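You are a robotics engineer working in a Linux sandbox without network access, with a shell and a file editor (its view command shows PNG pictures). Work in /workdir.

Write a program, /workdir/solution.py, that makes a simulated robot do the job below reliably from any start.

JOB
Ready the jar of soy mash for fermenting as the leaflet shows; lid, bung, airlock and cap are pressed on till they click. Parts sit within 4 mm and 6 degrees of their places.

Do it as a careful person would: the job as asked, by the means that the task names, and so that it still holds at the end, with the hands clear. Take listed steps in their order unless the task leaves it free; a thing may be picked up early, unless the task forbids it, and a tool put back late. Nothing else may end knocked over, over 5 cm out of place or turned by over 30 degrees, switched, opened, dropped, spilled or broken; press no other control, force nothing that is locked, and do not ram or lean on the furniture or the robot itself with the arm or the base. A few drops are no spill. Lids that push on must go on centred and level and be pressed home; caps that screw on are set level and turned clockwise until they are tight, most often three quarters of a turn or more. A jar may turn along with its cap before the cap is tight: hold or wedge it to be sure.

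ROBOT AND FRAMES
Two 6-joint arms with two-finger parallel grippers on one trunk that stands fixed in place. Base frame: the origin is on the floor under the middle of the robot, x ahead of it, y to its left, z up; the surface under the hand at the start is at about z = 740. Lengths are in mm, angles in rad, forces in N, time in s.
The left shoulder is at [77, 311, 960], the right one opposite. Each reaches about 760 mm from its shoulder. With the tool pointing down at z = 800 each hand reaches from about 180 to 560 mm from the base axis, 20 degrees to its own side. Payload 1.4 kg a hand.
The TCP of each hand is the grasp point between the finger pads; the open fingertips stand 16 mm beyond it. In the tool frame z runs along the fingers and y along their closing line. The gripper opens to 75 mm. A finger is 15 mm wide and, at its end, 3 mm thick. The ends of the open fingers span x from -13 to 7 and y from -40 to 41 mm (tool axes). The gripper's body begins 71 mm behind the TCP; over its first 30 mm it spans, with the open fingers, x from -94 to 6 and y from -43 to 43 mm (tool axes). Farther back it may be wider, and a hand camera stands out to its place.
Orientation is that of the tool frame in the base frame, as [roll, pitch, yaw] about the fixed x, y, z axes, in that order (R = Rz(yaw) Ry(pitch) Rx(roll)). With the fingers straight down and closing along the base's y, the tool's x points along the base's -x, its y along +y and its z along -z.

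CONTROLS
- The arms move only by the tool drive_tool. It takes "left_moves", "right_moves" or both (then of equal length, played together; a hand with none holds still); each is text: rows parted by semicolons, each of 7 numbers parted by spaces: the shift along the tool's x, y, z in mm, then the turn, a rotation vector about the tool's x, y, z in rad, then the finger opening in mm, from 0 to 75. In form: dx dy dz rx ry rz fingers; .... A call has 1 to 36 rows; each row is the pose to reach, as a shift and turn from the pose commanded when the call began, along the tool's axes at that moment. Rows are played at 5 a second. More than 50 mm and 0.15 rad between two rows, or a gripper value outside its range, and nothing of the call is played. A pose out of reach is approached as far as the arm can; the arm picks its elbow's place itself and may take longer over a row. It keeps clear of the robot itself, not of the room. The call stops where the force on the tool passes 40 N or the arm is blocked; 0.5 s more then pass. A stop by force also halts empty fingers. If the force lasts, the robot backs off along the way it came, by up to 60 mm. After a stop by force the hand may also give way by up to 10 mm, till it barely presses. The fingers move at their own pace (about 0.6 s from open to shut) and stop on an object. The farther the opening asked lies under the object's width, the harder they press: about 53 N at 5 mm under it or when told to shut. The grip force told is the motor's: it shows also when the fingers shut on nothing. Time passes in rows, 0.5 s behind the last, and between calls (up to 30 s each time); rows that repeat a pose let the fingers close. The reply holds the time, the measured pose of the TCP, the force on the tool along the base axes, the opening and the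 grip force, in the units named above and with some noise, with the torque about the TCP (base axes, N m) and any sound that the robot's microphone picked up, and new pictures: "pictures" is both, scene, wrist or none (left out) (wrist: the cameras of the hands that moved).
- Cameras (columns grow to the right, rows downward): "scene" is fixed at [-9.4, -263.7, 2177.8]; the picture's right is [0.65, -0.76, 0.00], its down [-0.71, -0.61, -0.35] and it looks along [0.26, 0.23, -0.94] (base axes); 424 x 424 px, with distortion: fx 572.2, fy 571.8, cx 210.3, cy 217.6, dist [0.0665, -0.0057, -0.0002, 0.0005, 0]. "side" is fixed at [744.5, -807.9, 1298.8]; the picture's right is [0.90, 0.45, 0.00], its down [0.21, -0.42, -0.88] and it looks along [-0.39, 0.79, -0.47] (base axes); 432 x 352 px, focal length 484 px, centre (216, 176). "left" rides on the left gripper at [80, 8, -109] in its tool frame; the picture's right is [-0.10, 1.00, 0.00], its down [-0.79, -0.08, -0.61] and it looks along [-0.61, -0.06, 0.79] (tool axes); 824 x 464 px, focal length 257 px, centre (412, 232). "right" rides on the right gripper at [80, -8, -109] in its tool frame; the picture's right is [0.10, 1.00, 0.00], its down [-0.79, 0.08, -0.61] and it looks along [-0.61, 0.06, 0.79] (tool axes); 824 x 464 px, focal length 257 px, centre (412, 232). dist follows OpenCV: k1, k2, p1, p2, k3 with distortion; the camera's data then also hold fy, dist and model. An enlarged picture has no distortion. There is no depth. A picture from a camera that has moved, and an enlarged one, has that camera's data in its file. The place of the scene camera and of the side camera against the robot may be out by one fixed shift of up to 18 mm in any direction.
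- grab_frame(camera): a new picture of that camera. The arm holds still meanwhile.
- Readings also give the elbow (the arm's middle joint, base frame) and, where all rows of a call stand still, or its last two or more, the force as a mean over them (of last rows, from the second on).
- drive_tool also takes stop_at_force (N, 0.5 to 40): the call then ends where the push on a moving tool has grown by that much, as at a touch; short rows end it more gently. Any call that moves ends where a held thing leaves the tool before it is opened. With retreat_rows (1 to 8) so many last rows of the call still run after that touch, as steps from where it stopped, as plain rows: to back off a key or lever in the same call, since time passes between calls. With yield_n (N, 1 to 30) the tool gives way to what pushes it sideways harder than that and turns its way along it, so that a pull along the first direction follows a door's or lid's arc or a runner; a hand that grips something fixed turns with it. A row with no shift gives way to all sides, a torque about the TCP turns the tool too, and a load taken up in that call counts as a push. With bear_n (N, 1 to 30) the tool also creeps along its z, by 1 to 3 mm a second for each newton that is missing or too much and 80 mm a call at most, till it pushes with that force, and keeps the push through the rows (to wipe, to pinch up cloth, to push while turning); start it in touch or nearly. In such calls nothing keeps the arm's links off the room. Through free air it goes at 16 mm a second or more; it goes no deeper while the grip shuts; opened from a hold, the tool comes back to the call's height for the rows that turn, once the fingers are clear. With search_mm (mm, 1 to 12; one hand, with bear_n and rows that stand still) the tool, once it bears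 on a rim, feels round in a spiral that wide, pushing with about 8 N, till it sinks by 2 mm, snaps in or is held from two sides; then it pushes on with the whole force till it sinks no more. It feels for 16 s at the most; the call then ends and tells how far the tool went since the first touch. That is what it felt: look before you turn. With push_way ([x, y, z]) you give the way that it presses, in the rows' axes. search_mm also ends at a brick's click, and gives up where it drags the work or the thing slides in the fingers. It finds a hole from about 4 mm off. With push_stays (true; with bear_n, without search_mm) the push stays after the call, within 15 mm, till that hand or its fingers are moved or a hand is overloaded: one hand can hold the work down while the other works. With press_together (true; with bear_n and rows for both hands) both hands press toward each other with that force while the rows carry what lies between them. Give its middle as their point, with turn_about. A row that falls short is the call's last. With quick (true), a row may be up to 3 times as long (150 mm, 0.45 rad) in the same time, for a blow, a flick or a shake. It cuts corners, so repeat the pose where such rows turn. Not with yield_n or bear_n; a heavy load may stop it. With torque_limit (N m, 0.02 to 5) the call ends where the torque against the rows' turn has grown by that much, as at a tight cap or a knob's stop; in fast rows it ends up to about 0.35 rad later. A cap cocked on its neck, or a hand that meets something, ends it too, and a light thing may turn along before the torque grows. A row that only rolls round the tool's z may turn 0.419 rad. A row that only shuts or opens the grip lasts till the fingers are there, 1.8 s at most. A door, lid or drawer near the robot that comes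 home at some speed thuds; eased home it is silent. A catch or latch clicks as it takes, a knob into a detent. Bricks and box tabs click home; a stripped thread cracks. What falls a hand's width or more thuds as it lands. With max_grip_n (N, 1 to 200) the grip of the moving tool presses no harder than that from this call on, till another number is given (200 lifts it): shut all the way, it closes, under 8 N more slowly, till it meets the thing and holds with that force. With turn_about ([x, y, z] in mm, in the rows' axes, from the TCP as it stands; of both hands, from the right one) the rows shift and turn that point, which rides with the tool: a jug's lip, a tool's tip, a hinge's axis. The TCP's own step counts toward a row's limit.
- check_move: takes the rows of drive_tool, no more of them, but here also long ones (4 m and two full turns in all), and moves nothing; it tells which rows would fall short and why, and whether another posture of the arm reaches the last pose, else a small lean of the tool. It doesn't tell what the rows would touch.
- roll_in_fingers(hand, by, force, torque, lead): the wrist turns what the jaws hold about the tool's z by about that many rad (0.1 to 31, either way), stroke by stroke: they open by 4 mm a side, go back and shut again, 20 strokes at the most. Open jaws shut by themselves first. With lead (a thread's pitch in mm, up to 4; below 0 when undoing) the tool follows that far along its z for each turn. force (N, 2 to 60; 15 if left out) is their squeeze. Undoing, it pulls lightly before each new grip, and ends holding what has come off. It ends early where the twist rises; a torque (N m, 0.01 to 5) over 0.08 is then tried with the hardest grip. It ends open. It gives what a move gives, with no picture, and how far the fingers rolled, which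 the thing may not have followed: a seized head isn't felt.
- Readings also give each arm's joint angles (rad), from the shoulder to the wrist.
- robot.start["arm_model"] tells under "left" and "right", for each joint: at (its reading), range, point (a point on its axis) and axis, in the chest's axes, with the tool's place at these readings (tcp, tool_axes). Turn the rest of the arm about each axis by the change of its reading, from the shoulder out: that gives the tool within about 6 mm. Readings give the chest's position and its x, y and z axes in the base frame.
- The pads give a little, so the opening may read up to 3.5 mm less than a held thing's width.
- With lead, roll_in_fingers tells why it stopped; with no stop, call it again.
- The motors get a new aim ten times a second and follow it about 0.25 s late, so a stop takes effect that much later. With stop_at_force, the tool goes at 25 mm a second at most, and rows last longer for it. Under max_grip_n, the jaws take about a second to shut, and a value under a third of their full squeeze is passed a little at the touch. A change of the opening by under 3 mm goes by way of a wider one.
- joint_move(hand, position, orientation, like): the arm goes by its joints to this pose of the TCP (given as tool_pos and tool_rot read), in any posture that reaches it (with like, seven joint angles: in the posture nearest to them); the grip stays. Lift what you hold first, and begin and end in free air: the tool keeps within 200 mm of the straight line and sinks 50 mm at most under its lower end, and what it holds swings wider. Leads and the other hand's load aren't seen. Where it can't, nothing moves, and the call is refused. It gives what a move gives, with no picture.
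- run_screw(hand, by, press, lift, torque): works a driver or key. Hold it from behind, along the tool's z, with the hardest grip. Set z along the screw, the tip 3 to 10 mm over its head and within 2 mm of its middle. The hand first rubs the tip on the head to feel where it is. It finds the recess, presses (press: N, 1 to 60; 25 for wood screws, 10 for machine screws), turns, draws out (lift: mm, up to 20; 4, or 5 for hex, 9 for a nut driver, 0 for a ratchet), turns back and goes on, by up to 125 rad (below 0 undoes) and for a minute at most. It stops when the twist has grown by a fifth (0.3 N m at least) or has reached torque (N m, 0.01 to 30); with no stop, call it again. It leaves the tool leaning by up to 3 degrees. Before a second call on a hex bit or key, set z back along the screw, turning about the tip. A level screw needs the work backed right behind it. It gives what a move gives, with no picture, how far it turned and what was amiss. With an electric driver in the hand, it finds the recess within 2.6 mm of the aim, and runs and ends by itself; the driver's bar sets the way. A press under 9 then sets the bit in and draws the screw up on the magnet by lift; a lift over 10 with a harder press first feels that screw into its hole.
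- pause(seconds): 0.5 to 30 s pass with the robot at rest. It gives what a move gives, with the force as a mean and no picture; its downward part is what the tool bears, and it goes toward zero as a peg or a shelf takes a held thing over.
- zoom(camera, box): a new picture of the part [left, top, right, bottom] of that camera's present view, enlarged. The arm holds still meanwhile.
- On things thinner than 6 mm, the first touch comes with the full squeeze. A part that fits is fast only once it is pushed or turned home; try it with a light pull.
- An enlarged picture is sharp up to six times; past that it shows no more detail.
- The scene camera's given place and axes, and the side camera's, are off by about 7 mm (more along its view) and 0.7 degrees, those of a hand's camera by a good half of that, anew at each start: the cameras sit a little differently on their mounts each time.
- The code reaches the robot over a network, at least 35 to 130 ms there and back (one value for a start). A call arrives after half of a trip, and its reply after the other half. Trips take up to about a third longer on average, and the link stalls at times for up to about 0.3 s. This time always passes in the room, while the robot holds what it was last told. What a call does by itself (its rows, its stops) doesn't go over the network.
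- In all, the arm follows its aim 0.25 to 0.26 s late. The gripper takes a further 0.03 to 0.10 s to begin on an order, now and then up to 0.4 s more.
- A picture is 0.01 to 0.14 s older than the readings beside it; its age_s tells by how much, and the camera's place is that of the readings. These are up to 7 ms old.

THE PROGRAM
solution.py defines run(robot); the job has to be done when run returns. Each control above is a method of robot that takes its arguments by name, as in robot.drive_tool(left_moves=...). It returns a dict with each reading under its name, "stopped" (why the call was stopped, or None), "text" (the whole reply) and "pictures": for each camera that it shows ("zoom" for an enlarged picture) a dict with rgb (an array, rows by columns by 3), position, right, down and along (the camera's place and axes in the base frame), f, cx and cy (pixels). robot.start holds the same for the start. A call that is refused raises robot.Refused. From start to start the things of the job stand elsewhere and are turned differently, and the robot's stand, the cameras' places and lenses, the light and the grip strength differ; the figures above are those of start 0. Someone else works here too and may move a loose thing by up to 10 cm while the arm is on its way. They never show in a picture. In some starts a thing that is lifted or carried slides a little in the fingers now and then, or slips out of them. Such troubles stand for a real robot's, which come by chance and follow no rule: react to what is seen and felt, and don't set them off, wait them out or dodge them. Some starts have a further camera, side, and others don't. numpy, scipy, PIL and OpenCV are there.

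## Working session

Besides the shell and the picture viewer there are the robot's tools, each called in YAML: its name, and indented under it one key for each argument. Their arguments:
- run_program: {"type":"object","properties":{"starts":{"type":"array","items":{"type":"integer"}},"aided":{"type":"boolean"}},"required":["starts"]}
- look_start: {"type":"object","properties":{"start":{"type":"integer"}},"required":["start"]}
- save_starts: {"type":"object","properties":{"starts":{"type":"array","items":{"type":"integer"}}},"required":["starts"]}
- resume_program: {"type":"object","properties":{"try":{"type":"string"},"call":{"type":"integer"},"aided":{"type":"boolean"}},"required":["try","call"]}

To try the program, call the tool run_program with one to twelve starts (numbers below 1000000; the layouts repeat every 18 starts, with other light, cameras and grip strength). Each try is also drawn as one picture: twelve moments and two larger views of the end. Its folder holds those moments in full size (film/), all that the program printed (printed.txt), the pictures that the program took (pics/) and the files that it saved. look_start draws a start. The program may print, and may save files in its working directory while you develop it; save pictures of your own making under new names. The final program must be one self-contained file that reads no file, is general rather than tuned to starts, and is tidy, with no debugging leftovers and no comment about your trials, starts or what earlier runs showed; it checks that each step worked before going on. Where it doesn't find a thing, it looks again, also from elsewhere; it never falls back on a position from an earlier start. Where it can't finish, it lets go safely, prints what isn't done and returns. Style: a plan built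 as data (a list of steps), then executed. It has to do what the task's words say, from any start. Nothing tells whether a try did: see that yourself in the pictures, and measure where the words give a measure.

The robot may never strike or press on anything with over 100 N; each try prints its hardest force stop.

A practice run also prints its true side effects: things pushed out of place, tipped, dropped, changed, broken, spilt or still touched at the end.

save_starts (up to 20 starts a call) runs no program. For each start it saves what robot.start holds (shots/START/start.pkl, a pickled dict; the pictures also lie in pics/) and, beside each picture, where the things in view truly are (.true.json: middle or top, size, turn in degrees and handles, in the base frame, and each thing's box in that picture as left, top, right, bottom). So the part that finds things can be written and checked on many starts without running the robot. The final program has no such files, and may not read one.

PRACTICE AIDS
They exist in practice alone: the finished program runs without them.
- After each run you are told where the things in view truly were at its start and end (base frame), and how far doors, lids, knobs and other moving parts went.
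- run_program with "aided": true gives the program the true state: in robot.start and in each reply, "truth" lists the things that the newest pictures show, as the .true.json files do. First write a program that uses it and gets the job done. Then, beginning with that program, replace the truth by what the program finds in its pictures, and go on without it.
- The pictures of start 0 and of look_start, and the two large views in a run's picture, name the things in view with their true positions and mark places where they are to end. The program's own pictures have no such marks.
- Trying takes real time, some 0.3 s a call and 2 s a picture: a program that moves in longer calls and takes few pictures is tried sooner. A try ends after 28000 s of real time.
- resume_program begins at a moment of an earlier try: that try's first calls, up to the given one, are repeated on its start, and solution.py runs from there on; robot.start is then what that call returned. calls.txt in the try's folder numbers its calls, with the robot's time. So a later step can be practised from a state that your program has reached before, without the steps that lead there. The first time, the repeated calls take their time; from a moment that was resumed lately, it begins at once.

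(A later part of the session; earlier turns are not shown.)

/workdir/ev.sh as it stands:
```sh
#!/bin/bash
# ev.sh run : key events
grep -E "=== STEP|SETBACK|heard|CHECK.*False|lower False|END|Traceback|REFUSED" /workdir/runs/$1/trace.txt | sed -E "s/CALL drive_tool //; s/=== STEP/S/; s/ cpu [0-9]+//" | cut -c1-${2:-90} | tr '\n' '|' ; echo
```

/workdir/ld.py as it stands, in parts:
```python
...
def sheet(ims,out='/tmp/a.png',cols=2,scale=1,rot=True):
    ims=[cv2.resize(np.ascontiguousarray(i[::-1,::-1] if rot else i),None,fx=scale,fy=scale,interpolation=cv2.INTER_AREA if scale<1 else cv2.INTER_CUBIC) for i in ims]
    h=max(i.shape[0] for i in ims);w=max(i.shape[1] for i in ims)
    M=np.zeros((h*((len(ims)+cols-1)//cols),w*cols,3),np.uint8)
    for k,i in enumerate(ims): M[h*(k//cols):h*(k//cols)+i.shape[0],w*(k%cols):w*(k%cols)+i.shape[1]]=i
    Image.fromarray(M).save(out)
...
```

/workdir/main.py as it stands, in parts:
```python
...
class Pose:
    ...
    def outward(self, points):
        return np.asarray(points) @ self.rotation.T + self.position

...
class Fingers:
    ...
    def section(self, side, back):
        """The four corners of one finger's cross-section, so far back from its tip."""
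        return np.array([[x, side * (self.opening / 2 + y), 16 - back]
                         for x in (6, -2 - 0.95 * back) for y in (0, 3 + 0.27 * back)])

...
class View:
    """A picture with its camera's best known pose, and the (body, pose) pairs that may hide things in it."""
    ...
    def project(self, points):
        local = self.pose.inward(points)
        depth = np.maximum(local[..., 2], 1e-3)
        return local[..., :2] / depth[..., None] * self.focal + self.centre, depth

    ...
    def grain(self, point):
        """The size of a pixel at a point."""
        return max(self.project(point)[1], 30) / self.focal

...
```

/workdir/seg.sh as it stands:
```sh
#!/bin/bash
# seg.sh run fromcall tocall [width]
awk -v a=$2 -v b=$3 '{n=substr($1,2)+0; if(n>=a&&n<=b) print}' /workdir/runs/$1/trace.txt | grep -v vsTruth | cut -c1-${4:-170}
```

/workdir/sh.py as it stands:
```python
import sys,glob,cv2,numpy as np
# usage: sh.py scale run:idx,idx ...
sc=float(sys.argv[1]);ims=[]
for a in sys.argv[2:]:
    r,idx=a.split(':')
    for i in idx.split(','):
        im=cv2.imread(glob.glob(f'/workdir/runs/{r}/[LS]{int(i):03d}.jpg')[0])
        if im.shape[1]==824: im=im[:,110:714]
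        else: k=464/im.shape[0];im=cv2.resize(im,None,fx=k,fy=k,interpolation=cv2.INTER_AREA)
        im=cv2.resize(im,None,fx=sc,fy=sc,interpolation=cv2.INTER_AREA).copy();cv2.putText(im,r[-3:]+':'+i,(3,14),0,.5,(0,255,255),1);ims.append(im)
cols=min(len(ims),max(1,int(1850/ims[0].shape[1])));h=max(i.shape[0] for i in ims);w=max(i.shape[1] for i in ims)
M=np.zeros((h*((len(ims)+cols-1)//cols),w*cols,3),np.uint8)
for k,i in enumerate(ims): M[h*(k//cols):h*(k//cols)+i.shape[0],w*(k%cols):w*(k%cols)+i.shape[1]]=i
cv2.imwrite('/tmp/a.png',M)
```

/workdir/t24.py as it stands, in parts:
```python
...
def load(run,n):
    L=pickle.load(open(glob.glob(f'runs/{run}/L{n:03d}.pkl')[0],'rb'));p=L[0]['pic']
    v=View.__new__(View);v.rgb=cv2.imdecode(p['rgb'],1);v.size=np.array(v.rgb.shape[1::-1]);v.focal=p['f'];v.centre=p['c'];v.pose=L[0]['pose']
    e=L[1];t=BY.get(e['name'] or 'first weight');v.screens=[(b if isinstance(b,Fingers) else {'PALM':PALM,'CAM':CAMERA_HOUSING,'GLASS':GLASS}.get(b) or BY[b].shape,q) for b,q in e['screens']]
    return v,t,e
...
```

run_program:
  starts: [180,184,185,187,189,191]
  aided: true

```text
start 180: the program ran to its end; ended at 1220 s after 520 calls; force stops 0; side effects: none; picture: runs/047_start180/film.png
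truly, at the start (base frame, mm): mash jar middle [522.0, 8.0, 800.0], turned 4.0 degrees; pressing plate middle [556.0, 442.0, 773.0], turned -173.0 degrees; stoneware weight middle [421.0, 416.0, 758.0], turned -91.0 degrees; stoneware weight middle [560.0, 283.0, 758.0], turned 146.0 degrees; sealing ring middle [487.0, 173.0, 753.0], turned 4.0 degrees; airlock float middle [476.0, -343.0, 764.0], turned 13.0 degrees; dial thermometer middle [482.0, -261.0, 766.0], turned -126.0 degrees; jar lid middle [521.0, -130.0, 765.0], turned -90.0 degrees; bored bung middle [338.0, -178.0, 751.0], turned 48.0 degrees; airlock middle [614.0, -285.0, 773.0], turned -167.0 degrees; airlock cap middle [393.0, -260.0, 757.0], turned 87.0 degrees; weight board middle [480.0, 321.0, 745.0], turned -91.0 degrees; airlock board middle [483.0, -210.0, 765.0], turned -90.0 degrees
truly, at the end (base frame, mm): mash jar middle [522.0, 8.0, 800.0], turned 4.0 degrees; pressing plate middle [507.0, 9.0, 829.0], turned 136.0 degrees; stoneware weight middle [507.0, 9.0, 835.0], turned -126.0 degrees; stoneware weight middle [507.0, 10.0, 819.0], turned 121.0 degrees; sealing ring middle [504.0, 6.0, 844.0], turned 16.0 degrees; airlock float middle [505.0, 6.0, 915.0], turned 54.0 degrees; dial thermometer middle [584.0, 11.0, 794.0], turned -7.0 degrees; jar lid middle [505.0, 6.0, 864.0], turned -72.0 degrees; bored bung middle [505.0, 6.0, 880.0], turned 43.0 degrees; airlock middle [505.0, 6.0, 904.0], turned -131.0 degrees; airlock cap middle [505.0, 6.0, 935.0], turned 145.0 degrees; weight board middle [480.0, 321.0, 745.0], turned -91.0 degrees; airlock board middle [483.0, -210.0, 765.0], turned -90.0 degrees
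Setback: the sealing ring is not where it was.
The jar is ready.

start 184: the program ran to its end; ended at 1244 s after 560 calls; force stops 0; side effects: none; picture: runs/047_start184/film.png
truly, at the start (base frame, mm): mash jar middle [552.0, -57.0, 800.0], turned -102.0 degrees; pressing plate middle [609.0, 242.0, 773.0], turned 85.0 degrees; stoneware weight middle [473.0, 285.0, 758.0], turned -90.0 degrees; stoneware weight middle [473.0, 195.0, 758.0], turned -90.0 degrees; sealing ring middle [568.0, 115.0, 754.0], turned -90.0 degrees; airlock float middle [457.0, -195.0, 764.0], turned -6.0 degrees; dial thermometer middle [409.0, -334.0, 756.0], turned 15.0 degrees; jar lid middle [591.0, -233.0, 765.0], turned -129.0 degrees; bored bung middle [368.0, -276.0, 751.0], turned -67.0 degrees; airlock middle [522.0, -415.0, 783.0], turned -136.0 degrees; airlock cap middle [445.0, -362.0, 757.0], turned 121.0 degrees; weight board middle [533.0, 190.0, 745.0], turned -90.0 degrees; gift box left lid wing middle [284.0, 96.0, 581.0], turned to 0.0 degrees (shut 90.0, open 0.0); airlock board middle [534.0, -312.0, 765.0], turned -90.0 degrees
truly, at the end (base frame, mm): mash jar middle [552.0, -57.0, 800.0], turned -102.0 degrees; pressing plate middle [556.0, -41.0, 829.0], turned 61.0 degrees; stoneware weight middle [557.0, -42.0, 819.0], turned -128.0 degrees; stoneware weight middle [556.0, -40.0, 835.0], turned -111.0 degrees; sealing ring middle [555.0, -41.0, 844.0], turned -106.0 degrees; airlock float middle [555.0, -38.0, 915.0], turned 0.0 degrees; dial thermometer middle [538.0, -118.0, 794.0], turned -120.0 degrees; jar lid middle [556.0, -41.0, 864.0], turned -111.0 degrees; bored bung middle [556.0, -41.0, 880.0],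 turned -35.0 degrees; airlock middle [556.0, -41.0, 904.0], turned -99.0 degrees; airlock cap middle [556.0, -41.0, 934.0], turned 172.0 degrees; airlock board middle [534.0, -312.0, 765.0], turned -90.0 degrees; weight board middle [533.0, 190.0, 745.0], turned -90.0 degrees
truly, parts that move: gift box left lid wing turns from 90 (shut) to 0 (open) degrees: 0 at the start, 0 to 0 on the way, 0 at the end
Setback: the thermometer is not where it was.
Setback: the thermometer cannot be taken as it lies.
Setback: the thermometer is not where it was.
Setback: the thermometer cannot be taken as it lies.
Not done: press home a part that was heard to pop loose again.

start 185: the program ran to its end; ended at 1175 s after 479 calls; force stops 0; side effects: none; picture: runs/047_start185/film.png
truly, at the start (base frame, mm): mash jar middle [519.0, -7.0, 800.0], turned 28.0 degrees; pressing plate middle [598.0, 301.0, 770.0], turned -112.0 degrees; stoneware weight middle [423.0, 335.0, 758.0], turned -90.0 degrees; stoneware weight middle [423.0, 245.0, 758.0], turned -90.0 degrees; sealing ring middle [518.0, 165.0, 754.0], turned -90.0 degrees; airlock float middle [477.0, -449.0, 754.0], turned -132.0 degrees; dial thermometer middle [653.0, -374.0, 750.0], turned -21.0 degrees; jar lid middle [507.0, -179.0, 765.0], turned -94.0 degrees; bored bung middle [562.0, -357.0, 751.0], turned -67.0 degrees; airlock middle [437.0, -389.0, 783.0], turned 101.0 degrees; airlock cap middle [338.0, -260.0, 747.0], turned 27.0 degrees; weight board middle [483.0, 240.0, 745.0], turned -90.0 degrees; airlock board middle [463.0, -256.0, 765.0], turned -94.0 degrees
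truly, at the end (base frame, mm): mash jar middle [518.0, -7.0, 800.0], turned 29.0 degrees; pressing plate middle [501.0, -16.0, 829.0], turned -150.0 degrees; stoneware weight middle [501.0, -17.0, 835.0], turned -150.0 degrees; stoneware weight middle [501.0, -17.0, 819.0], turned -127.0 degrees; sealing ring middle [504.0, -16.0, 844.0], turned -102.0 degrees; airlock float middle [502.0, -15.0, 915.0], turned -80.0 degrees; dial thermometer middle [573.0, 22.0, 794.0], turned 61.0 degrees; jar lid middle [504.0, -15.0, 864.0], turned -75.0 degrees; bored bung middle [504.0, -15.0, 880.0], turned -25.0 degrees; airlock middle [504.0, -15.0, 904.0], turned 148.0 degrees; airlock cap middle [504.0, -15.0, 935.0], turned 82.0 degrees; airlock board middle [463.0, -256.0, 765.0], turned -94.0 degrees; weight board middle [483.0, 240.0, 745.0], turned -90.0 degrees
The jar is ready.

start 187: the program ran to its end; ended at 994 s after 400 calls; force stops 0; side effects: none; picture: runs/047_start187/film.png
truly, at the start (base frame, mm): mash jar middle [525.0, 32.0, 800.0], turned 81.0 degrees; pressing plate middle [676.0, 381.0, 763.0], turned -17.0 degrees; stoneware weight middle [473.0, 385.0, 758.0], turned -90.0 degrees; stoneware weight middle [473.0, 295.0, 758.0], turned -90.0 degrees; sealing ring middle [568.0, 215.0, 754.0], turned -90.0 degrees; airlock float middle [614.0, -342.0, 764.0], turned -92.0 degrees; dial thermometer middle [495.0, -336.0, 766.0], turned -104.0 degrees; jar lid middle [669.0, -248.0, 761.0], turned 8.0 degrees; bored bung middle [548.0, -145.0, 761.0], turned -98.0 degrees; airlock middle [409.0, -283.0, 773.0], turned -94.0 degrees; airlock cap middle [471.0, -159.0, 757.0], turned -14.0 degrees; weight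 board middle [533.0, 290.0, 745.0], turned -90.0 degrees; airlock board middle [533.0, -210.0, 765.0], turned -90.0 degrees
truly, at the end (base frame, mm): mash jar middle [525.0, 32.0, 800.0], turned 81.0 degrees; pressing plate middle [522.0, 15.0, 829.0], turned -63.0 degrees; stoneware weight middle [522.0, 14.0, 835.0], turned -141.0 degrees; stoneware weight middle [522.0, 15.0, 819.0], turned -120.0 degrees; sealing ring middle [521.0, 16.0, 844.0], turned -119.0 degrees; airlock float middle [522.0, 16.0, 915.0], turned -27.0 degrees; dial thermometer middle [534.0, 93.0, 794.0], turned 87.0 degrees; jar lid middle [522.0, 15.0, 864.0], turned 37.0 degrees; bored bung middle [522.0, 15.0, 880.0], turned -84.0 degrees; airlock middle [522.0, 15.0, 904.0], turned -65.0 degrees; airlock cap middle [522.0, 15.0, 935.0], turned 5.0 degrees; weight board middle [533.0, 290.0, 745.0], turned -90.0 degrees; airlock board middle [533.0, -210.0, 765.0], turned -90.0 degrees
The jar is ready.

start 189: the program ran to its end; ended at 962 s after 439 calls; force stops 0; side effects: none; picture: runs/047_start189/film.png
truly, at the start (base frame, mm): mash jar middle [560.0, 33.0, 800.0], turned -99.0 degrees; pressing plate middle [609.0, 441.0, 769.0], turned 25.0 degrees; stoneware weight middle [465.0, 364.0, 758.0], turned -89.0 degrees; stoneware weight middle [467.0, 274.0, 758.0], turned -89.0 degrees; sealing ring middle [564.0, 196.0, 754.0], turned -89.0 degrees; airlock float middle [660.0, -331.0, 754.0], turned -11.0 degrees; dial thermometer middle [347.0, -229.0, 750.0], turned 54.0 degrees; jar lid middle [572.0, -156.0, 765.0], turned 81.0 degrees; bored bung middle [488.0, -250.0, 761.0], turned 140.0 degrees; airlock middle [373.0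, -117.0, 773.0], turned -27.0 degrees; airlock cap middle [490.0, -330.0, 757.0], turned 129.0 degrees; weight board middle [527.0, 271.0, 745.0], turned -89.0 degrees; airlock board middle [533.0, -210.0, 765.0], turned -90.0 degrees
truly, at the end (base frame, mm): mash jar middle [560.0, 33.0, 800.0], turned -99.0 degrees; pressing plate middle [562.0, 50.0, 829.0], turned -35.0 degrees; stoneware weight middle [562.0, 49.0, 819.0], turned -133.0 degrees; stoneware weight middle [561.0, 50.0, 835.0], turned -117.0 degrees; sealing ring middle [563.0, 49.0, 844.0], turned -112.0 degrees; airlock float middle [560.0, 49.0, 916.0], turned 0.0 degrees; dial thermometer middle [550.0, -28.0, 794.0], turned 148.0 degrees; jar lid middle [562.0, 50.0, 865.0], turned 107.0 degrees; bored bung middle [562.0, 50.0, 881.0], turned 164.0 degrees; airlock middle [562.0, 50.0, 905.0], turned -20.0 degrees; airlock cap middle [563.0, 50.0, 936.0], turned 167.0 degrees; weight board middle [527.0, 271.0, 745.0], turned -89.0 degrees; airlock board middle [533.0, -210.0, 765.0], turned -90.0 degrees
Not done: press home a part that was heard to pop loose again.

start 191: the program ran to its end; ended at 956 s after 450 calls; force stops 0; side effects: none; picture: runs/047_start191/film.png
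truly, at the start (base frame, mm): mash jar middle [566.0, 31.0, 800.0], turned -93.0 degrees; pressing plate middle [637.0, 407.0, 771.0], turned -81.0 degrees; stoneware weight middle [466.0, 377.0, 758.0], turned -90.0 degrees; stoneware weight middle [466.0, 287.0, 758.0], turned -90.0 degrees; sealing ring middle [562.0, 208.0, 754.0], turned -90.0 degrees; airlock float middle [378.0, -216.0, 754.0], turned 81.0 degrees; dial thermometer middle [412.0, -359.0, 750.0], turned -171.0 degrees; jar lid middle [482.0, -212.0, 765.0], turned -163.0 degrees; bored bung middle [380.0, -171.0, 751.0], turned -175.0 degrees; airlock middle [596.0, -341.0, 783.0], turned -43.0 degrees; airlock cap middle [659.0, -255.0, 747.0], turned -9.0 degrees; weight board middle [526.0, 283.0, 745.0], turned -90.0 degrees; airlock board middle [513.0, -209.0, 765.0], turned -90.0 degrees
truly, at the end (base frame, mm): mash jar middle [566.0, 31.0, 800.0], turned -93.0 degrees; pressing plate middle [570.0, 47.0, 829.0], turned -114.0 degrees; stoneware weight middle [569.0, 48.0, 835.0], turned -112.0 degrees; stoneware weight middle [570.0, 47.0, 819.0], turned -98.0 degrees; sealing ring middle [567.0, 48.0, 844.0], turned -100.0 degrees; airlock float middle [567.0, 47.0, 916.0], turned 89.0 degrees; dial thermometer middle [563.0, -31.0, 794.0], turned -69.0 degrees; jar lid middle [567.0, 48.0, 865.0], turned -137.0 degrees; bored bung middle [567.0, 48.0, 881.0], turned 165.0 degrees; airlock middle [567.0, 48.0, 905.0], turned 5.0 degrees; airlock cap middle [568.0, 48.0, 936.0], turned -24.0 degrees; weight board middle [526.0, 283.0, 745.0], turned -90.0 degrees; airlock board middle [513.0, -209.0, 765.0], turned -90.0 degrees
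The jar is ready.
```

```bash
cd /workdir; for r in 180 184 185 187 189 191; do echo "== $r"; ./ev.sh 047_start$r 80; grep -c "settle n=12" runs/047_start$r/trace.txt; done
```

```text
== 180
[31 70] S 0 pressing plate real 137|[78 156] S 1 first weight real 299|[105 220] S 2 second weight real 427|[148 305] S 3 sealing ring real 594|[150 317] SETBACK the sealing ring is not where it was|[165 338] S 3 sealing ring real 676|[215 453] S 4 lid real 891|[282 588] None ['heard: snap']|[284 591] S 5 bung real 1167|[325 682] None ['heard: snap']|[327 685] S 6 airlock real 1398|[361 768] None ['heard: snap']|[363 772] S 7 float real 1587|[408 866] S 8 cap real 1787|[452 977] None ['heard: snap']|[454 980] S 9 thermometer real 1989|[520 1220] END real 2362|
5
== 184
[33 80] S 0 pressing plate real 166|[62 140] S 1 first weight real 287|[97 217] S 2 second weight real 435|[130 285] S 3 sealing ring real 575|[156 347] S 4 lid real 698|[209 469] None ['heard: snap']|[211 472] S 5 bung real 980|[245 555] None ['heard: snap']|[247 557] S 6 airlock real 1150|[310 668] None ['heard: snap']|[316 676] S 7 float real 1484|[356 759] None ['heard: pop']|[360 762] S 8 cap real 1671|[405 873] None ['heard: snap']|[409 878] S 9 thermometer real 1926|[412 895] SETBACK the thermometer is not where it was|[429 920] S 9 thermometer real 2003|[435 946] CHECK thermometer () False unseen|[442 967] SETBACK the thermometer cannot be taken as it lies|[459 984] S 9 thermometer real 2114|[461 1004] SETBACK the thermometer is not where it was|[478 1022] S 9 thermometer real 2174|[484 1050] CHECK thermometer () False unseen|[493 1088] SETBACK the thermometer cannot be taken as it lies|[510 1114] S 9 thermometer real 2317|[560 1244] END real 2498|
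6
== 185
[33 78] S 0 pressing plate real 164|[64 144] S 1 first weight real 297|[91 209] S 2 second weight real 415|[126 288] S 3 sealing ring real 579|[161 359] S 4 lid real 730|[208 472] None ['heard: snap']|[210 475] S 5 bung real 952|[242 554] None ['heard: snap']|[244 557] S 6 airlock real 1109|[296 666] None ['heard: snap']|[298 669] S 7 float real 1353|[330 739] S 8 cap real 1522|[408 947] None ['heard: snap']|[410 950] S 9 thermometer real 1926|[479 1175] END real 2297|
1
== 187
[34 69] S 0 pressing plate real 138|[68 139] S 1 first weight real 278|[101 215] S 2 second weight real 424|[126 274] S 3 sealing ring real 529|[151 335] S 4 lid real 655|[182 427] None ['heard: snap']|[184 431] S 5 bung real 837|[219 511] None ['heard: snap']|[221 514] S 6 airlock real 1000|[259 603] None ['heard: snap']|[261 606] S 7 float real 1183|[293 676] S 8 cap real 1364|[324 760] None ['heard: snap']|[326 763] S 9 thermometer real 1548|[400 994] END real 1958|
1
== 189
[34 75] S 0 pressing plate real 160|[67 142] S 1 first weight real 299|[113 228] S 2 second weight real 468|[146 293] S 3 sealing ring real 596|[170 349] S 4 lid real 705|[215 448] None ['heard: snap']|[220 455] S 5 bung real 903|[257 539] None ['heard: snap']|[259 542] S 6 airlock real 1074|[303 636] None ['heard: snap, pop']|[305 639] S 7 float real 1273|[335 705] S 8 cap real 1441|[376 807] None ['heard: snap']|[379 811] S 9 thermometer real 1664|[439 962] END real 1955|
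3
== 191
[33 73] S 0 pressing plate real 152|[71 146] S 1 first weight real 300|[127 238] S 2 second weight real 482|[153 295] S 3 sealing ring real 592|[185 358] S 4 lid real 721|[226 455] None ['heard: snap']|[230 461] S 5 bung real 928|[275 556] None ['heard: snap']|[277 559] S 6 airlock real 1126|[323 652] None ['heard: snap']|[325 655] S 7 float real 1351|[354 725] S 8 cap real 1517|[394 822] None ['heard: snap']|[401 831] S 9 thermometer real 1734|[450 956] END real 1967|
4
```

```bash
cd /workdir; ./seg.sh 047_start184 316 361; echo; ./seg.sh 047_start189 259 306
```

```text
[316 676] fingers 75 -> 74.9 tool [537.6 -41.1 971.6] F [0.8 0.1 0.7]
[316 676] === STEP 7 float real 1484 cpu 211
[316 676] plan float right final c0.9 h25 ph42 [ 438. -198.  783.] az17 p42 -> [536. -42. 963.] az24 p42
[319 689] look L069 r float q0.92 d[-0.   0.1  0. ]; sleeve q0.79
[325 701] settle n=4 [ 0.2  0.2  0.9  0.   0.1 -0.1]
[326 702] fingers 0 -> 20.3 tool [ 437.5 -198.   782.5] F [ 0.4 -0.4 -0.9]
[327 704] comes_loose True [-0.7 -0.2 14.6]
[331 719] look L070 r airlock q0.83 d[ 0.2 -0.4 -0.1]; float q0.94 d[ 3.   2.2 -1.8]; bung q0.69
[332 719] look L071 l airlock q0.76 d[-0.1 -0.3 -0. ]; float q0.88 d[-1.1 -0.9  1.1]; mometer q0.57; gh post q0.95; cap q0.92; bung q0.71; ow post q0.66
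[332 719]    held-vs-entry [ 0.9  2.5 23.7  0.3 -0. ]
[346 742] settle n=12 [ 0.1 -0.6 -0.7  0.   0.6  0.1]
[347 742] look L072 r airlock q0.89 d[0.3 0.  0.1]; float q0.81 d[-0.   0.3 -1.3]; bung q0.67
[348 742] look L073 l airlock q0.92 d[ 0.2 -0.   0.1]; float q0.88 d[-0.3 -0.4  0.3]; gh post q0.96; cap q0.94; bung q0.69; ow post q0.64
[348 742]    held-vs-entry [-0.9  0.5  3.6 -0.2 -0.3]
[351 750] settle n=3 [-0.  -0.4  1.3  0.3  0.5  0.2]
[352 750] look L074 r airlock q0.91 d[0.1 0.1 0. ]; float q0.82 d[ 0.4 -0.1 -0.6]; bung q0.69
[353 750] look L075 l airlock q0.92 d[-0.  0.  0.]; float q0.89 d[-0.5 -0.3  0.3]; gh post q0.96; cap q0.94; bung q0.69; ow post q0.68
[353 750]    held-vs-entry [-0.1 -0.1  2.4 -0.3 -0.4]
[354 756] dip 8.0 moved [-0.1  0.4 -8.1] F [-1.7 -1.8 -0.9]
[355 758] dip 6.1 moved [ 0.2 -0.1 -7. ] F [-1.2 -0.6  0.5]
[355 758] lower True vs seat [-0.7 -0.3 23.  -0.9  0.8] F [-1.2 -0.6  0.5]
[356 759] CALL drive_tool None ['heard: pop']
[356 759] fingers 40 -> 40.6 tool [534.7 -44.6 958. ] F [2.2 0.1 0.6]
[358 762] fingers 75 -> 74.8 tool [534.3 -44.1 988.7] F [1.9 1.1 0.4]
[359 762] look L076 r airlock q0.88 d[ 0. -0. -0.]; float q0.86 d[-0.   3.  -0.2]; bung q0.65
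[360 762] look L077 l airlock q0.81 d[ 0. -0.  0.]; float q0.59 d[-1.  -0.6  0.8]; gh post q0.96; cap q0.92; bung q0.74; ow post q0.56
[360 762] CHECK float () True [-1.   2.5  0.6 -0.9 -0.3]
[360 762] === STEP 8 cap real 1671 cpu 240
[360 762] plan cap right final c1.6 h12 ph36 [ 426. -360.  771.] az-27 p36 -> [537. -43. 952.] az24 p36

[259 542] fingers 75 -> 74.5 tool [555.8  41.6 928.5] F [-0.7 -0.5 -0.9]
[259 542] === STEP 6 airlock real 1074 cpu 169
[259 542] plan airlock right final c1.6 h50 ph48 [ 365. -122.  797.] az29 p48 -> [557.  42. 937.] az36 p48
[262 555] look L058 r airlock q0.88 d[-0.3  0.3  0. ]; jar q0.83; lid q0.73; ng ring q0.58; sleeve q0.73; ow post q0.80
[267 568] settle n=3 [-0.6  0.5 -0.3 -0.1  0.5  0.2]
[268 569] fingers 0 -> 32.6 tool [ 365.9 -122.6  797.5] F [-0.6 -0.5  0.3]
[269 571] comes_loose True [-0.1 -0.5 15.3]
[274 587] look L059 r airlock q0.83 d[ 1.4  0.3 -3.1]; bung q0.88 d[-0.2 -0.1 -0.2]
[275 587] look L060 l airlock q0.91 d[-0.3 -0.3 -0.2]; bung q0.90 d[-0.1 -0.1 -0.1]; gh post q0.95; cap q0.92; float q0.82; ow post q0.92
[275 587]    held-vs-entry [-1.   0.  21.4  0.1  0.4]
[278 594] settle n=1 [-0.3  0.   0.3 -0.1  0.2  0.1]
[279 594] look L061 r airlock q0.81 d[ 0.1  0.1 -0.3]; bung q0.86 d[0.5 0.3 0. ]
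[280 594] look L062 l airlock q0.90 d[-0.7 -0.4 -0.3]; bung q0.90 d[-0.5 -0.2 -0. ]; gh post q0.95; cap q0.90; float q0.84; ow post q0.89
[280 594]    held-vs-entry [-0.3 -0.4  3.1 -0.2  0. ]
[281 599] dip 8.0 moved [-0.1  0.2 -5.2] F [-1.9 -1.1  0.1]
[282 601] dip 8.0 moved [ 0.5 -0.1 -2.9] F [0.6 0.  1.3]
[283 603] dip 7.0 moved [ 0.4  0.1 -6.5] F [ 0.  -1.3 -0.4]
[283 603] lower True vs seat [-0.3 -0.7  8.5 -0.6  0.7] F [ 0.  -1.3 -0.4]
[284 604] fingers 52 -> 52.7 tool [557.5  40.9 942.1] F [1.9 0.6 0.9]
[286 607] fingers 75 -> 74.8 tool [556.5  41.1 977.3] F [-0.8 -0.7 -0.3]
[287 607] look L063 r airlock q0.86 d[ 0.4  0.5 -3.6]; bung q0.72 d[ 0.  -0.1 -0. ]
[288 607] look L064 l airlock q0.78 d[-0.  -0.1 -0.7]; bung q0.50 d[-0. -0. -0.]; gh post q0.95; float q0.77; ow post q0.89
[288 607] CHECK airlock (15.5,) True [0.3 0.5 1.  0.3 0.2]
[290 615] look L065 r airlock q0.83 d[ 0.  -0.2  0.2]; bung q0.70 d[ 0.1 -0.1 -0. ]
[291 617] fingers 0 -> 0.0 tool [555.   43.7 965.5] F [1.4 1.2 0. ]
[296 623] settle n=4 [-0.4 -0.4 -2.4 -0.7  0.5 -0.2]
[301 630] settle n=4 [-0.3 -0.1  0.  -0.2  0.4  0.2]
[302 632] dip 5.1 moved [-0.2  0.1 -1.2] F [-0.3 -1.3  0.7]
[303 636] CALL drive_tool None ['heard: snap, pop']
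[303 636] press 2.5 moved [-0.5 -0.6 -3.8] F [-0.8 -1.2  0. ] clicked True
[305 639] fingers 75 -> 75.1 tool [553.5  42.5 973.4] F [2.8 2.5 0.6]
[305 639] === STEP 7 float real 1273 cpu 193
[305 639] plan float right final c2.1 h25 ph48 [ 650. -338.  772.] az25 p48 -> [557.  41. 964.] az36 p48
```

```bash
cd /workdir; for r in runs/045_* runs/047_*; do echo "== $r"; awk '/=== STEP [4568] /{s=$5; if($5=="")s=$4} /=== STEP [79] /{s=""} s!="" && /dip|press |heard|CHECK/' $r/trace.txt | awk '/CHECK/{c=1} c' | grep -B2 -A1 heard | grep -v "^--" | sed -E 's/^\[[0-9]+ [0-9]+\] //; s/CALL drive_tool None//; s/ F \[.*//; s/ +/ /g' | tr '\n' '|' | sed -E "s/CHECK/\nCHECK/g" | grep -E "airlock|cap" | cut -c1-200; done; python3 sh.py 0.75 047_start184:74,75,76,77
```

```text
== runs/045_start181
CHECK airlock (15.5,) True [ 0.1 -0.1 1.6 -0.3 0.1]| ['heard: snap']|dip 3.6 moved [-0. -0.5 -2.9]|press 2.5 moved [ 0.7 -0.9 1.4]|press 4 moved [ 0.8 -0.6 -0.3]| ['heard: pop, snap']|press 6 moved [-
== runs/045_start182
CHECK airlock (15.5,) True [ 0. -0.5 1.6 -0.1 -0.2]|dip 3.5 moved [-0.2 0.2 -2.2]| ['heard: snap']|press 2.5 moved [-0.3 0.5 -0.5]|dip 7.7 moved [-0.5 1. -7.2]|
CHECK cap (5.5,) True [ 0.3 -0.3 1.1 -0.1 0. ]| ['heard: snap']|dip 4.6 moved [-0.1 0.2 -2.3]|
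== runs/045_start183
CHECK airlock (15.5,) True [0.3 0.3 1.1 0.2 0. ]|dip 5.7 moved [-0.1 0. -2.7]| ['heard: snap']|press 2.5 moved [-0.1 0.9 -1.7]|
CHECK cap (5.5,) True [-0.1 -0.1 0.8 0.1 0.1]|dip 4.0 moved [ 0.9 -0.5 -2.8]| ['heard: snap']|press 2.5 moved [0.7 0.4 0.6]|
== runs/045_start186
CHECK airlock (15.5,) True [ 1.3 0.9 1.2 1.3 -1.8]|dip 4.2 moved [ 0.2 0.1 -1.4]| ['heard: snap']|press 2.5 moved [ 0.3 0.6 -2.3]|dip 2.9 moved [ 0.8 0.2 -1.1]|press 2.5 moved [ 0. -0.4 0.7]| ['heard:
== runs/045_start190
CHECK airlock (15.5,) True [ 1.3 1.2 1.3 1.4 -1.3]| ['heard: snap']|dip 3.7 moved [-0.4 -1.3 -3.1]|press 4 moved [0.3 0. 0.2]|press 6 moved [-0.1 -0.5 -0.4]| ['heard: snap']|press 9 moved [ 0.4 -0.5 0
== runs/045_start192
CHECK airlock (15.5,) True [ 0.4 0. 1.2 0. -0.1]|dip 4.9 moved [-0.2 0.2 -4.2]| ['heard: snap']|press 2.5 moved [-0.5 -0.1 -0.4]| ['heard: pop']|dip 6.6 moved [-0.5 0.1 -8.4]|dip 2.6 moved [ 3. 2.1 -0
== runs/047_start180
CHECK airlock (15.5,) True [ 0. -0. 1.4 0.1 0.2]|dip 5.8 moved [ 0.6 -0.4 -5.6]| ['heard: snap']|press 2.5 moved [-0.3 0.8 -0.5]|dip 4.9 moved [ 0.4 0.6 -3.5]|press 2.5 moved [0. 0. 0.7]| ['heard: sna
== runs/047_start184
CHECK airlock (15.5,) True [-0.5 -0.1 1.2 -0.2 0.8]| ['heard: snap']|dip 4.5 moved [ 0.1 0.4 -1.1]|dip 8.0 moved [-0.8 0.5 -9. ]|
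CHECK cap (5.5,) True [ 0.4 -0.1 0.9 -0. 0.2]| ['heard: snap']|dip 6.8 moved [ 1.8 1.5 -0.8]|
== runs/047_start185
CHECK airlock (15.5,) True [-0.2 -0.2 1.2 0.1 0.2]|dip 4.7 moved [ 0.6 -0.8 -3.4]| ['heard: snap']|press 2.5 moved [-0.4 -0.5 -2.6]|
CHECK cap (5.5,) True [0.1 0.3 1. 0.2 0.2]|dip 4.9 moved [ 0.2 -0.4 -1.7]| ['heard: snap']|press 2.5 moved [ 0.3 -0.3 -0.8]|
== runs/047_start187
CHECK airlock (15.5,) True [0.3 0.3 1. 0.1 0.2]|dip 5.2 moved [-0.6 -0.2 -4.7]| ['heard: snap']|press 2.5 moved [-0.5 -0.1 -0.8]|
CHECK cap (5.5,) True [-0.1 -0. 0.7 -0. 0.1]|dip 3.9 moved [-0.2 0.3 -0.8]| ['heard: snap']|press 2.5 moved [-0.1 -0.1 -0.9]|
== runs/047_start189
CHECK airlock (15.5,) True [0.3 0.5 1. 0.3 0.2]|dip 5.1 moved [-0.2 0.1 -1.2]| ['heard: snap, pop']|press 2.5 moved [-0.5 -0.6 -3.8]|dip 4.2 moved [-0.8 -0.5 -4.2]|
CHECK cap (5.5,) True [ 0.3 0.2 1.1 -0.1 0.3]| ['heard: snap']|dip 4.9 moved [-0.1 -0. -2.5]|
== runs/047_start191
CHECK airlock (15.5,) True [ 0.3 0.1 1.6 0.3 -0. ]|dip 5.5 moved [ 0.5 0.5 -1.7]| ['heard: snap']|press 2.5 moved [ 0.1 0.3 -0.4]|dip 2.6 moved [ 0.7 -0.8 -4.9]|
CHECK cap (5.5,) True [ 0.1 -0.1 0.7 0.1 -0. ]| ['heard: snap']|dip 5.7 moved [ 1.8 0.6 -0.8]|
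```

View /tmp/a.png

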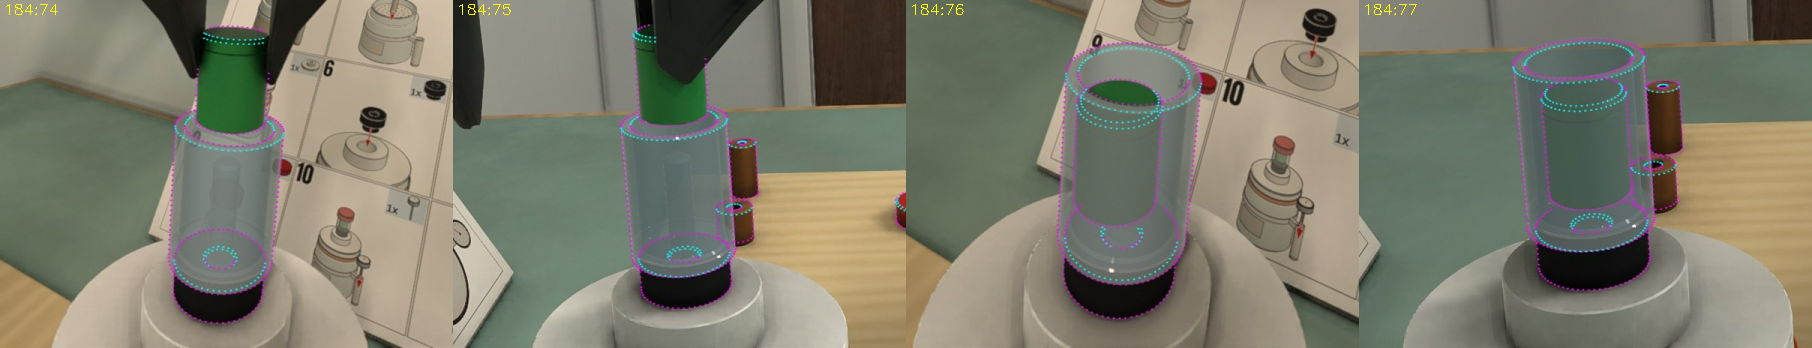

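```bash
cd /workdir; cat src/30_cameras.py; grep -n "def find_fingertips" -A32 src/20_vision.py; cat fake.py xp.py
```

```text
# ---------------------------------------------------------------------------------- calibration

def stated_pose(picture):
    axes = np.transpose([picture["right"], picture["down"], picture["along"]])
    return Pose(picture["position"], Rotation.from_matrix(axes).as_matrix())


class FixedRig:
    """A fixed camera. Its unknowns are a shift and a turn against its stated pose."""

    UNSTEADINESS = np.r_[[0.3] * 3, [0.02 * DEGREE] * 3]

    def __init__(self, picture):
        self.stated = stated_pose(picture)
        self.usual = np.zeros(6)
        self.spread = np.r_[[12.0] * 3, [0.6 * DEGREE] * 3]
        self.values = self.usual.copy()

    def camera(self, _posture):
        """The camera's true pose, and how that changes with the unknowns."""
        return self.stated.moved(self.values[:3], self.values[3:]), np.eye(6)


class ArmRig:
    """An arm with its camera. Its unknowns are each joint's zero, sag and play, and the camera's seat.

    A posture is a pair: the joint angles as read, and the way (+1 or -1) that each joint moved last.
    """

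    UNSTEADINESS = np.r_[[0.7] * 3, [0.25 * DEGREE] * 3]

    def __init__(self, start, side):
        self.chain = Chain(start, side)
        tool = Pose(start[side + "_tool_pos"], Rotation.from_euler("xyz", start[side + "_tool_rot"]).as_matrix())
        self.rough_seat = tool.inverse() * stated_pose(start["pictures"][side])
        zero, zero_spread = np.zeros(6), np.array([0.5, 0.4, 0.4, 2.2, 2.2, 2.2]) * DEGREE
        sag, sag_spread = np.array([0, 1.2, 1.2, 2, 2, 0]) * 1e-5, np.array([0.01, 0.6, 0.6, 2, 2, 0.01]) * 1e-5
        play, play_spread = np.array([2, 0, 0, 0, 0, 0]) * 1e-3, np.array([1, 0.5, 0.5, 1, 1.5, 1.5]) * 1e-3
        self.usual = np.r_[zero, sag, play, np.zeros(6)]
        self.spread = np.r_[zero_spread, sag_spread, play_spread, [0.5] * 3, [0.3 * DEGREE] * 3]
        self.values = self.usual.copy()

    @property
    def seat(self):
        return Pose(self.values[18:21], turn(self.values[21:])) * self.rough_seat

    def errors(self, joints, ways):
        """The matrix that takes zeros, sags and plays to what the joints truly have beyond their readings."""
        levers = -self.chain.forward(joints)[1][2]
        return np.hstack([np.eye(6), np.diag(levers), -np.diag(ways)])

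    def true_joints(self, joints, ways):
        return joints + self.errors(joints, ways) @ self.values[:18]

    def read_joints(self, true_joints, ways):
        guess = true_joints - self.values[:6]
        return true_joints - self.errors(guess, ways) @ self.values[:18]

    def camera(self, posture):
        """The camera's true pose, and how that changes with the unknowns."""
        errors = self.errors(*posture)
        tool, jacobian = self.chain.forward(posture[0] + errors @ self.values[:18])
        camera = tool * self.seat
        effect = np.hstack([jacobian @ errors, np.kron(np.eye(2), tool.rotation)])
        effect[:3] -= skew(camera.position - tool.position) @ effect[3:]
        return camera, effect
352:def find_fingertips(view, tool, opening):
353-    """By how much the camera must shift to see the fingertips where the picture has them, or None."""
354-    shade = np.log(view.rgb.mean(2, dtype=np.float32) + 20)
355-    normal, moment = np.zeros((3, 3)), np.zeros(3)
356-    for side in (1, -1):
357-        corners = tool.outward(np.vstack([Fingers(opening).section(side, back) for back in (0, 9, 20)]))
358-        pixels, tip = view.project(corners)[0], corners[:2].mean(0)
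359-        rim = int(1.2 / view.grain(tip)) + 1
360-        low, high = (pixels[:8].min(0) - rim).astype(int), (pixels[:8].max(0) + rim).astype(int)
361-        inside = np.zeros((high - low)[::-1], np.uint8)
362-        cv2.fillConvexPoly(inside, np.round(cv2.convexHull((pixels - low).astype(np.float32)) * 16).astype(np.int32), 1, shift=4)
363-        disc = cv2.getStructuringElement(cv2.MORPH_ELLIPSE, (2 * rim + 1,) * 2)
364-        within, around = inside - cv2.erode(inside, disc), cv2.dilate(inside, disc) - inside
365-        contrast = cv2.matchTemplate(shade, (around / around.sum() - within / within.sum()).astype(np.float32), cv2.TM_CCORR)
366-        rows, columns = np.indices(contrast.shape)
367-        contrast[np.hypot(columns - low[0], rows - low[1]) * view.grain(tip) > 12] = 0
368-        _, best, _, place = cv2.minMaxLoc(contrast)
369-        if best < 0.3:
370-            return None
371-        ray = unit(view.ray(view.project(tip)[0] + place - low))
372-        across = np.eye(3) - np.outer(ray, ray)
373-        normal, moment = normal + across, moment + across @ (tip - view.pose.position)
374-    shift = np.linalg.solve(normal, moment)
375-    return shift if length(shift) < 20 else None
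import hooks
from hooks import *
class Fake:
    Refused=KeyError;start={}
ROWS=[]
def fake_send(self,aims,**o):
    self.joints=aims[-1].copy();ROWS.append(np.array(aims))
def load(path):
    Arm.send=fake_send;Arm.anchor=lambda s:None;S.f=sys.stdout
    return restore('/workdir/runs/'+path,Fake())
import hooks
from hooks import *
def setup(robot,ck,side=1,opening=75):
    B=restore('/workdir/runs/'+ck,robot);arm=B.arms[side]
    for a in B.arms: a.read(robot.start)
    arm.opening=opening;arm.anchor();S.p0=arm.tool;B.forget_clicks();S.heard=[];S.worker=arm.side
    return B,arm
_read=Arm.read
def read(self,r):
    _read(self,r)
    for l in r['text'].split('\n'):
        if 'heard' in l and hasattr(S,'heard'): S.heard.append(l[7:])
Arm.read=read
def rep(arm,tag):
    r=S.last;print(tag,(S.p0.step_to(arm.tool)*[1,1,1,57,57,57]).round(1).tolist(),'F',r.get(arm.side+'_wrist_force'),'w',arm.width,S.heard);S.heard=[]
def grip_force(arm,n):
    arm.read(arm.robot.drive_tool(**{arm.side+'_moves':';'.join(['0 0 0 0 0 0 %g'%arm.opening]*4)},max_grip_n=n))
def grab_airlock(B,arm,n=None,h=50):
    tool=arm.tool.moved(B.pose(AIRLOCK).at(h)-arm.tool.outward(GRIP_POINT))
    arm.opening=46;arm.glide(raised(tool,30));arm.glide(tool,5);arm.settle(tool,GRIP_POINT,0.6)
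    if n: grip_force(arm,n)
    arm.set_fingers(0);S.p0=arm.tool;rep(arm,'grip')
def wrench_ramp(arm,wrench,scales,point=GRIP_POINT):
    j0=arm.joints.copy();push=arm.chain.forward(arm.true_joints,point)[1].T@wrench/arm.STIFFNESS;hit=False
    for k in scales:
        arm.send([j0+push*k+np.sign(push)*arm.FRICTION*(abs(push*k)>2e-3)]*3);hit=any('pop' in h for h in S.heard);rep(arm,'W%g'%k)
        if hit: break
    arm.send([j0]*3);return hit
def seen(B,arm,things):
    for t in things: B.marks[t]=Landmark(B.pose(t),3,6,0.08)
    for a in B.arms: B.look(a,things)
    print([(t.name,(B.pose(t).position-B.pose(LID).position).round(1).tolist()) for t in things])

def centre_press(B,arm,height=55,span=0,bias=(0,0),off=(0,0,0),forces=(4,7,11)):
    top=B.pose(AIRLOCK).at(height+2)+off;over=arm.tool.moved(top+3*UP-arm.tool.outward(FINGERTIP))
    arm.set_fingers(span);arm.glide(over.moved(18*UP));arm.settle(over.moved(15*UP),FINGERTIP,1.5);arm.glide(over,4);arm.settle(over,FINGERTIP,0.6);S.p0=over;rep(arm,'over')
    arm.dip(arm.tool.outward(FINGERTIP)[2]-top[2]+2);rep(arm,'dip')
    for f in forces:
        if B.clicked: break
        arm.press(f);rep(arm,'press%g'%f)
    arm.glide(raised(arm.tool,35),6);arm.set_fingers(75);rep(arm,'up');B.forget_clicks()
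```

```bash
cd /workdir; cat > t31.py <<'EOF'
# draw modelled fingertips on saved looks: t31.py run:idx,idx ...
from ld import *
ims=[]
for a in sys.argv[1:]:
    run,idx=a.split(':')
    for i in idx.split(','):
        d=pickle.load(open('runs/%s/L%03d.pkl'%(run,int(i)),'rb'));p=d[0]['pic'];rgb=cv2.imdecode(p['rgb'],1)
        v=View.__new__(View);v.rgb=rgb;v.size=np.array(rgb.shape[1::-1]);v.focal=p['f'];v.centre=p['c'];v.pose=d[0]['pose']
        F=[(b,q) for b,q in d[1]['screens'] if isinstance(b,Fingers)];b,q=min(F,key=lambda f:f[0].opening)
        img=(255*(rgb/255.)**0.6).astype(np.uint8);c=q.outward(np.array([2,0,12.]));k=400/2/(26/v.grain(c));pc=v.project(c)[0]
        img=cv2.warpAffine(img,np.array([[k,0,200-k*pc[0]],[0,k,200-k*pc[1]]]),(400,400),flags=cv2.INTER_CUBIC)
        for side in(1,-1):
            for back in (0,5,10,20):
                for x in v.project(q.outward(b.section(side,back)))[0]: cv2.circle(img,tuple(((x-pc)*k+200).round().astype(int).tolist()),2,(255,0,255) if back else (255,255,0),-1)
        img=np.ascontiguousarray(img[::-1,::-1]);cv2.putText(img,run[-3:]+':'+i,(4,14),0,.5,(255,255,0));ims.append(img)
sheet(ims,cols=4,rot=False)
EOF
for r in 180 184 185 189; do grep -E "look.* (r|l) .*float q[0-9.]+ d" runs/047_start$r/trace.txt | sed -n 2,5p | cut -c1-30 | tr '\n' ' '; echo; done
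```

```text
[377 814] look L078 r airlock  [378 814] look L079 l airlock  [382 825] look L080 r airlock  [383 825] look L081 l airlock  
[331 719] look L070 r airlock  [332 719] look L071 l airlock  [347 742] look L072 r airlock  [348 742] look L073 l airlock  
[311 710] look L076 r airlock  [312 710] look L077 l airlock  [322 726] look L078 r airlock  [323 726] look L079 l airlock  
[319 680] look L067 r airlock  [320 680] look L068 l airlock  [326 692] look L069 r airlock  [327 692] look L070 l airlock  
```

```bash
cd /workdir; python3 t31.py 047_start180:80,81 047_start184:72,73 047_start185:78,79 047_start189:69,70
```

```text
(no output)
```

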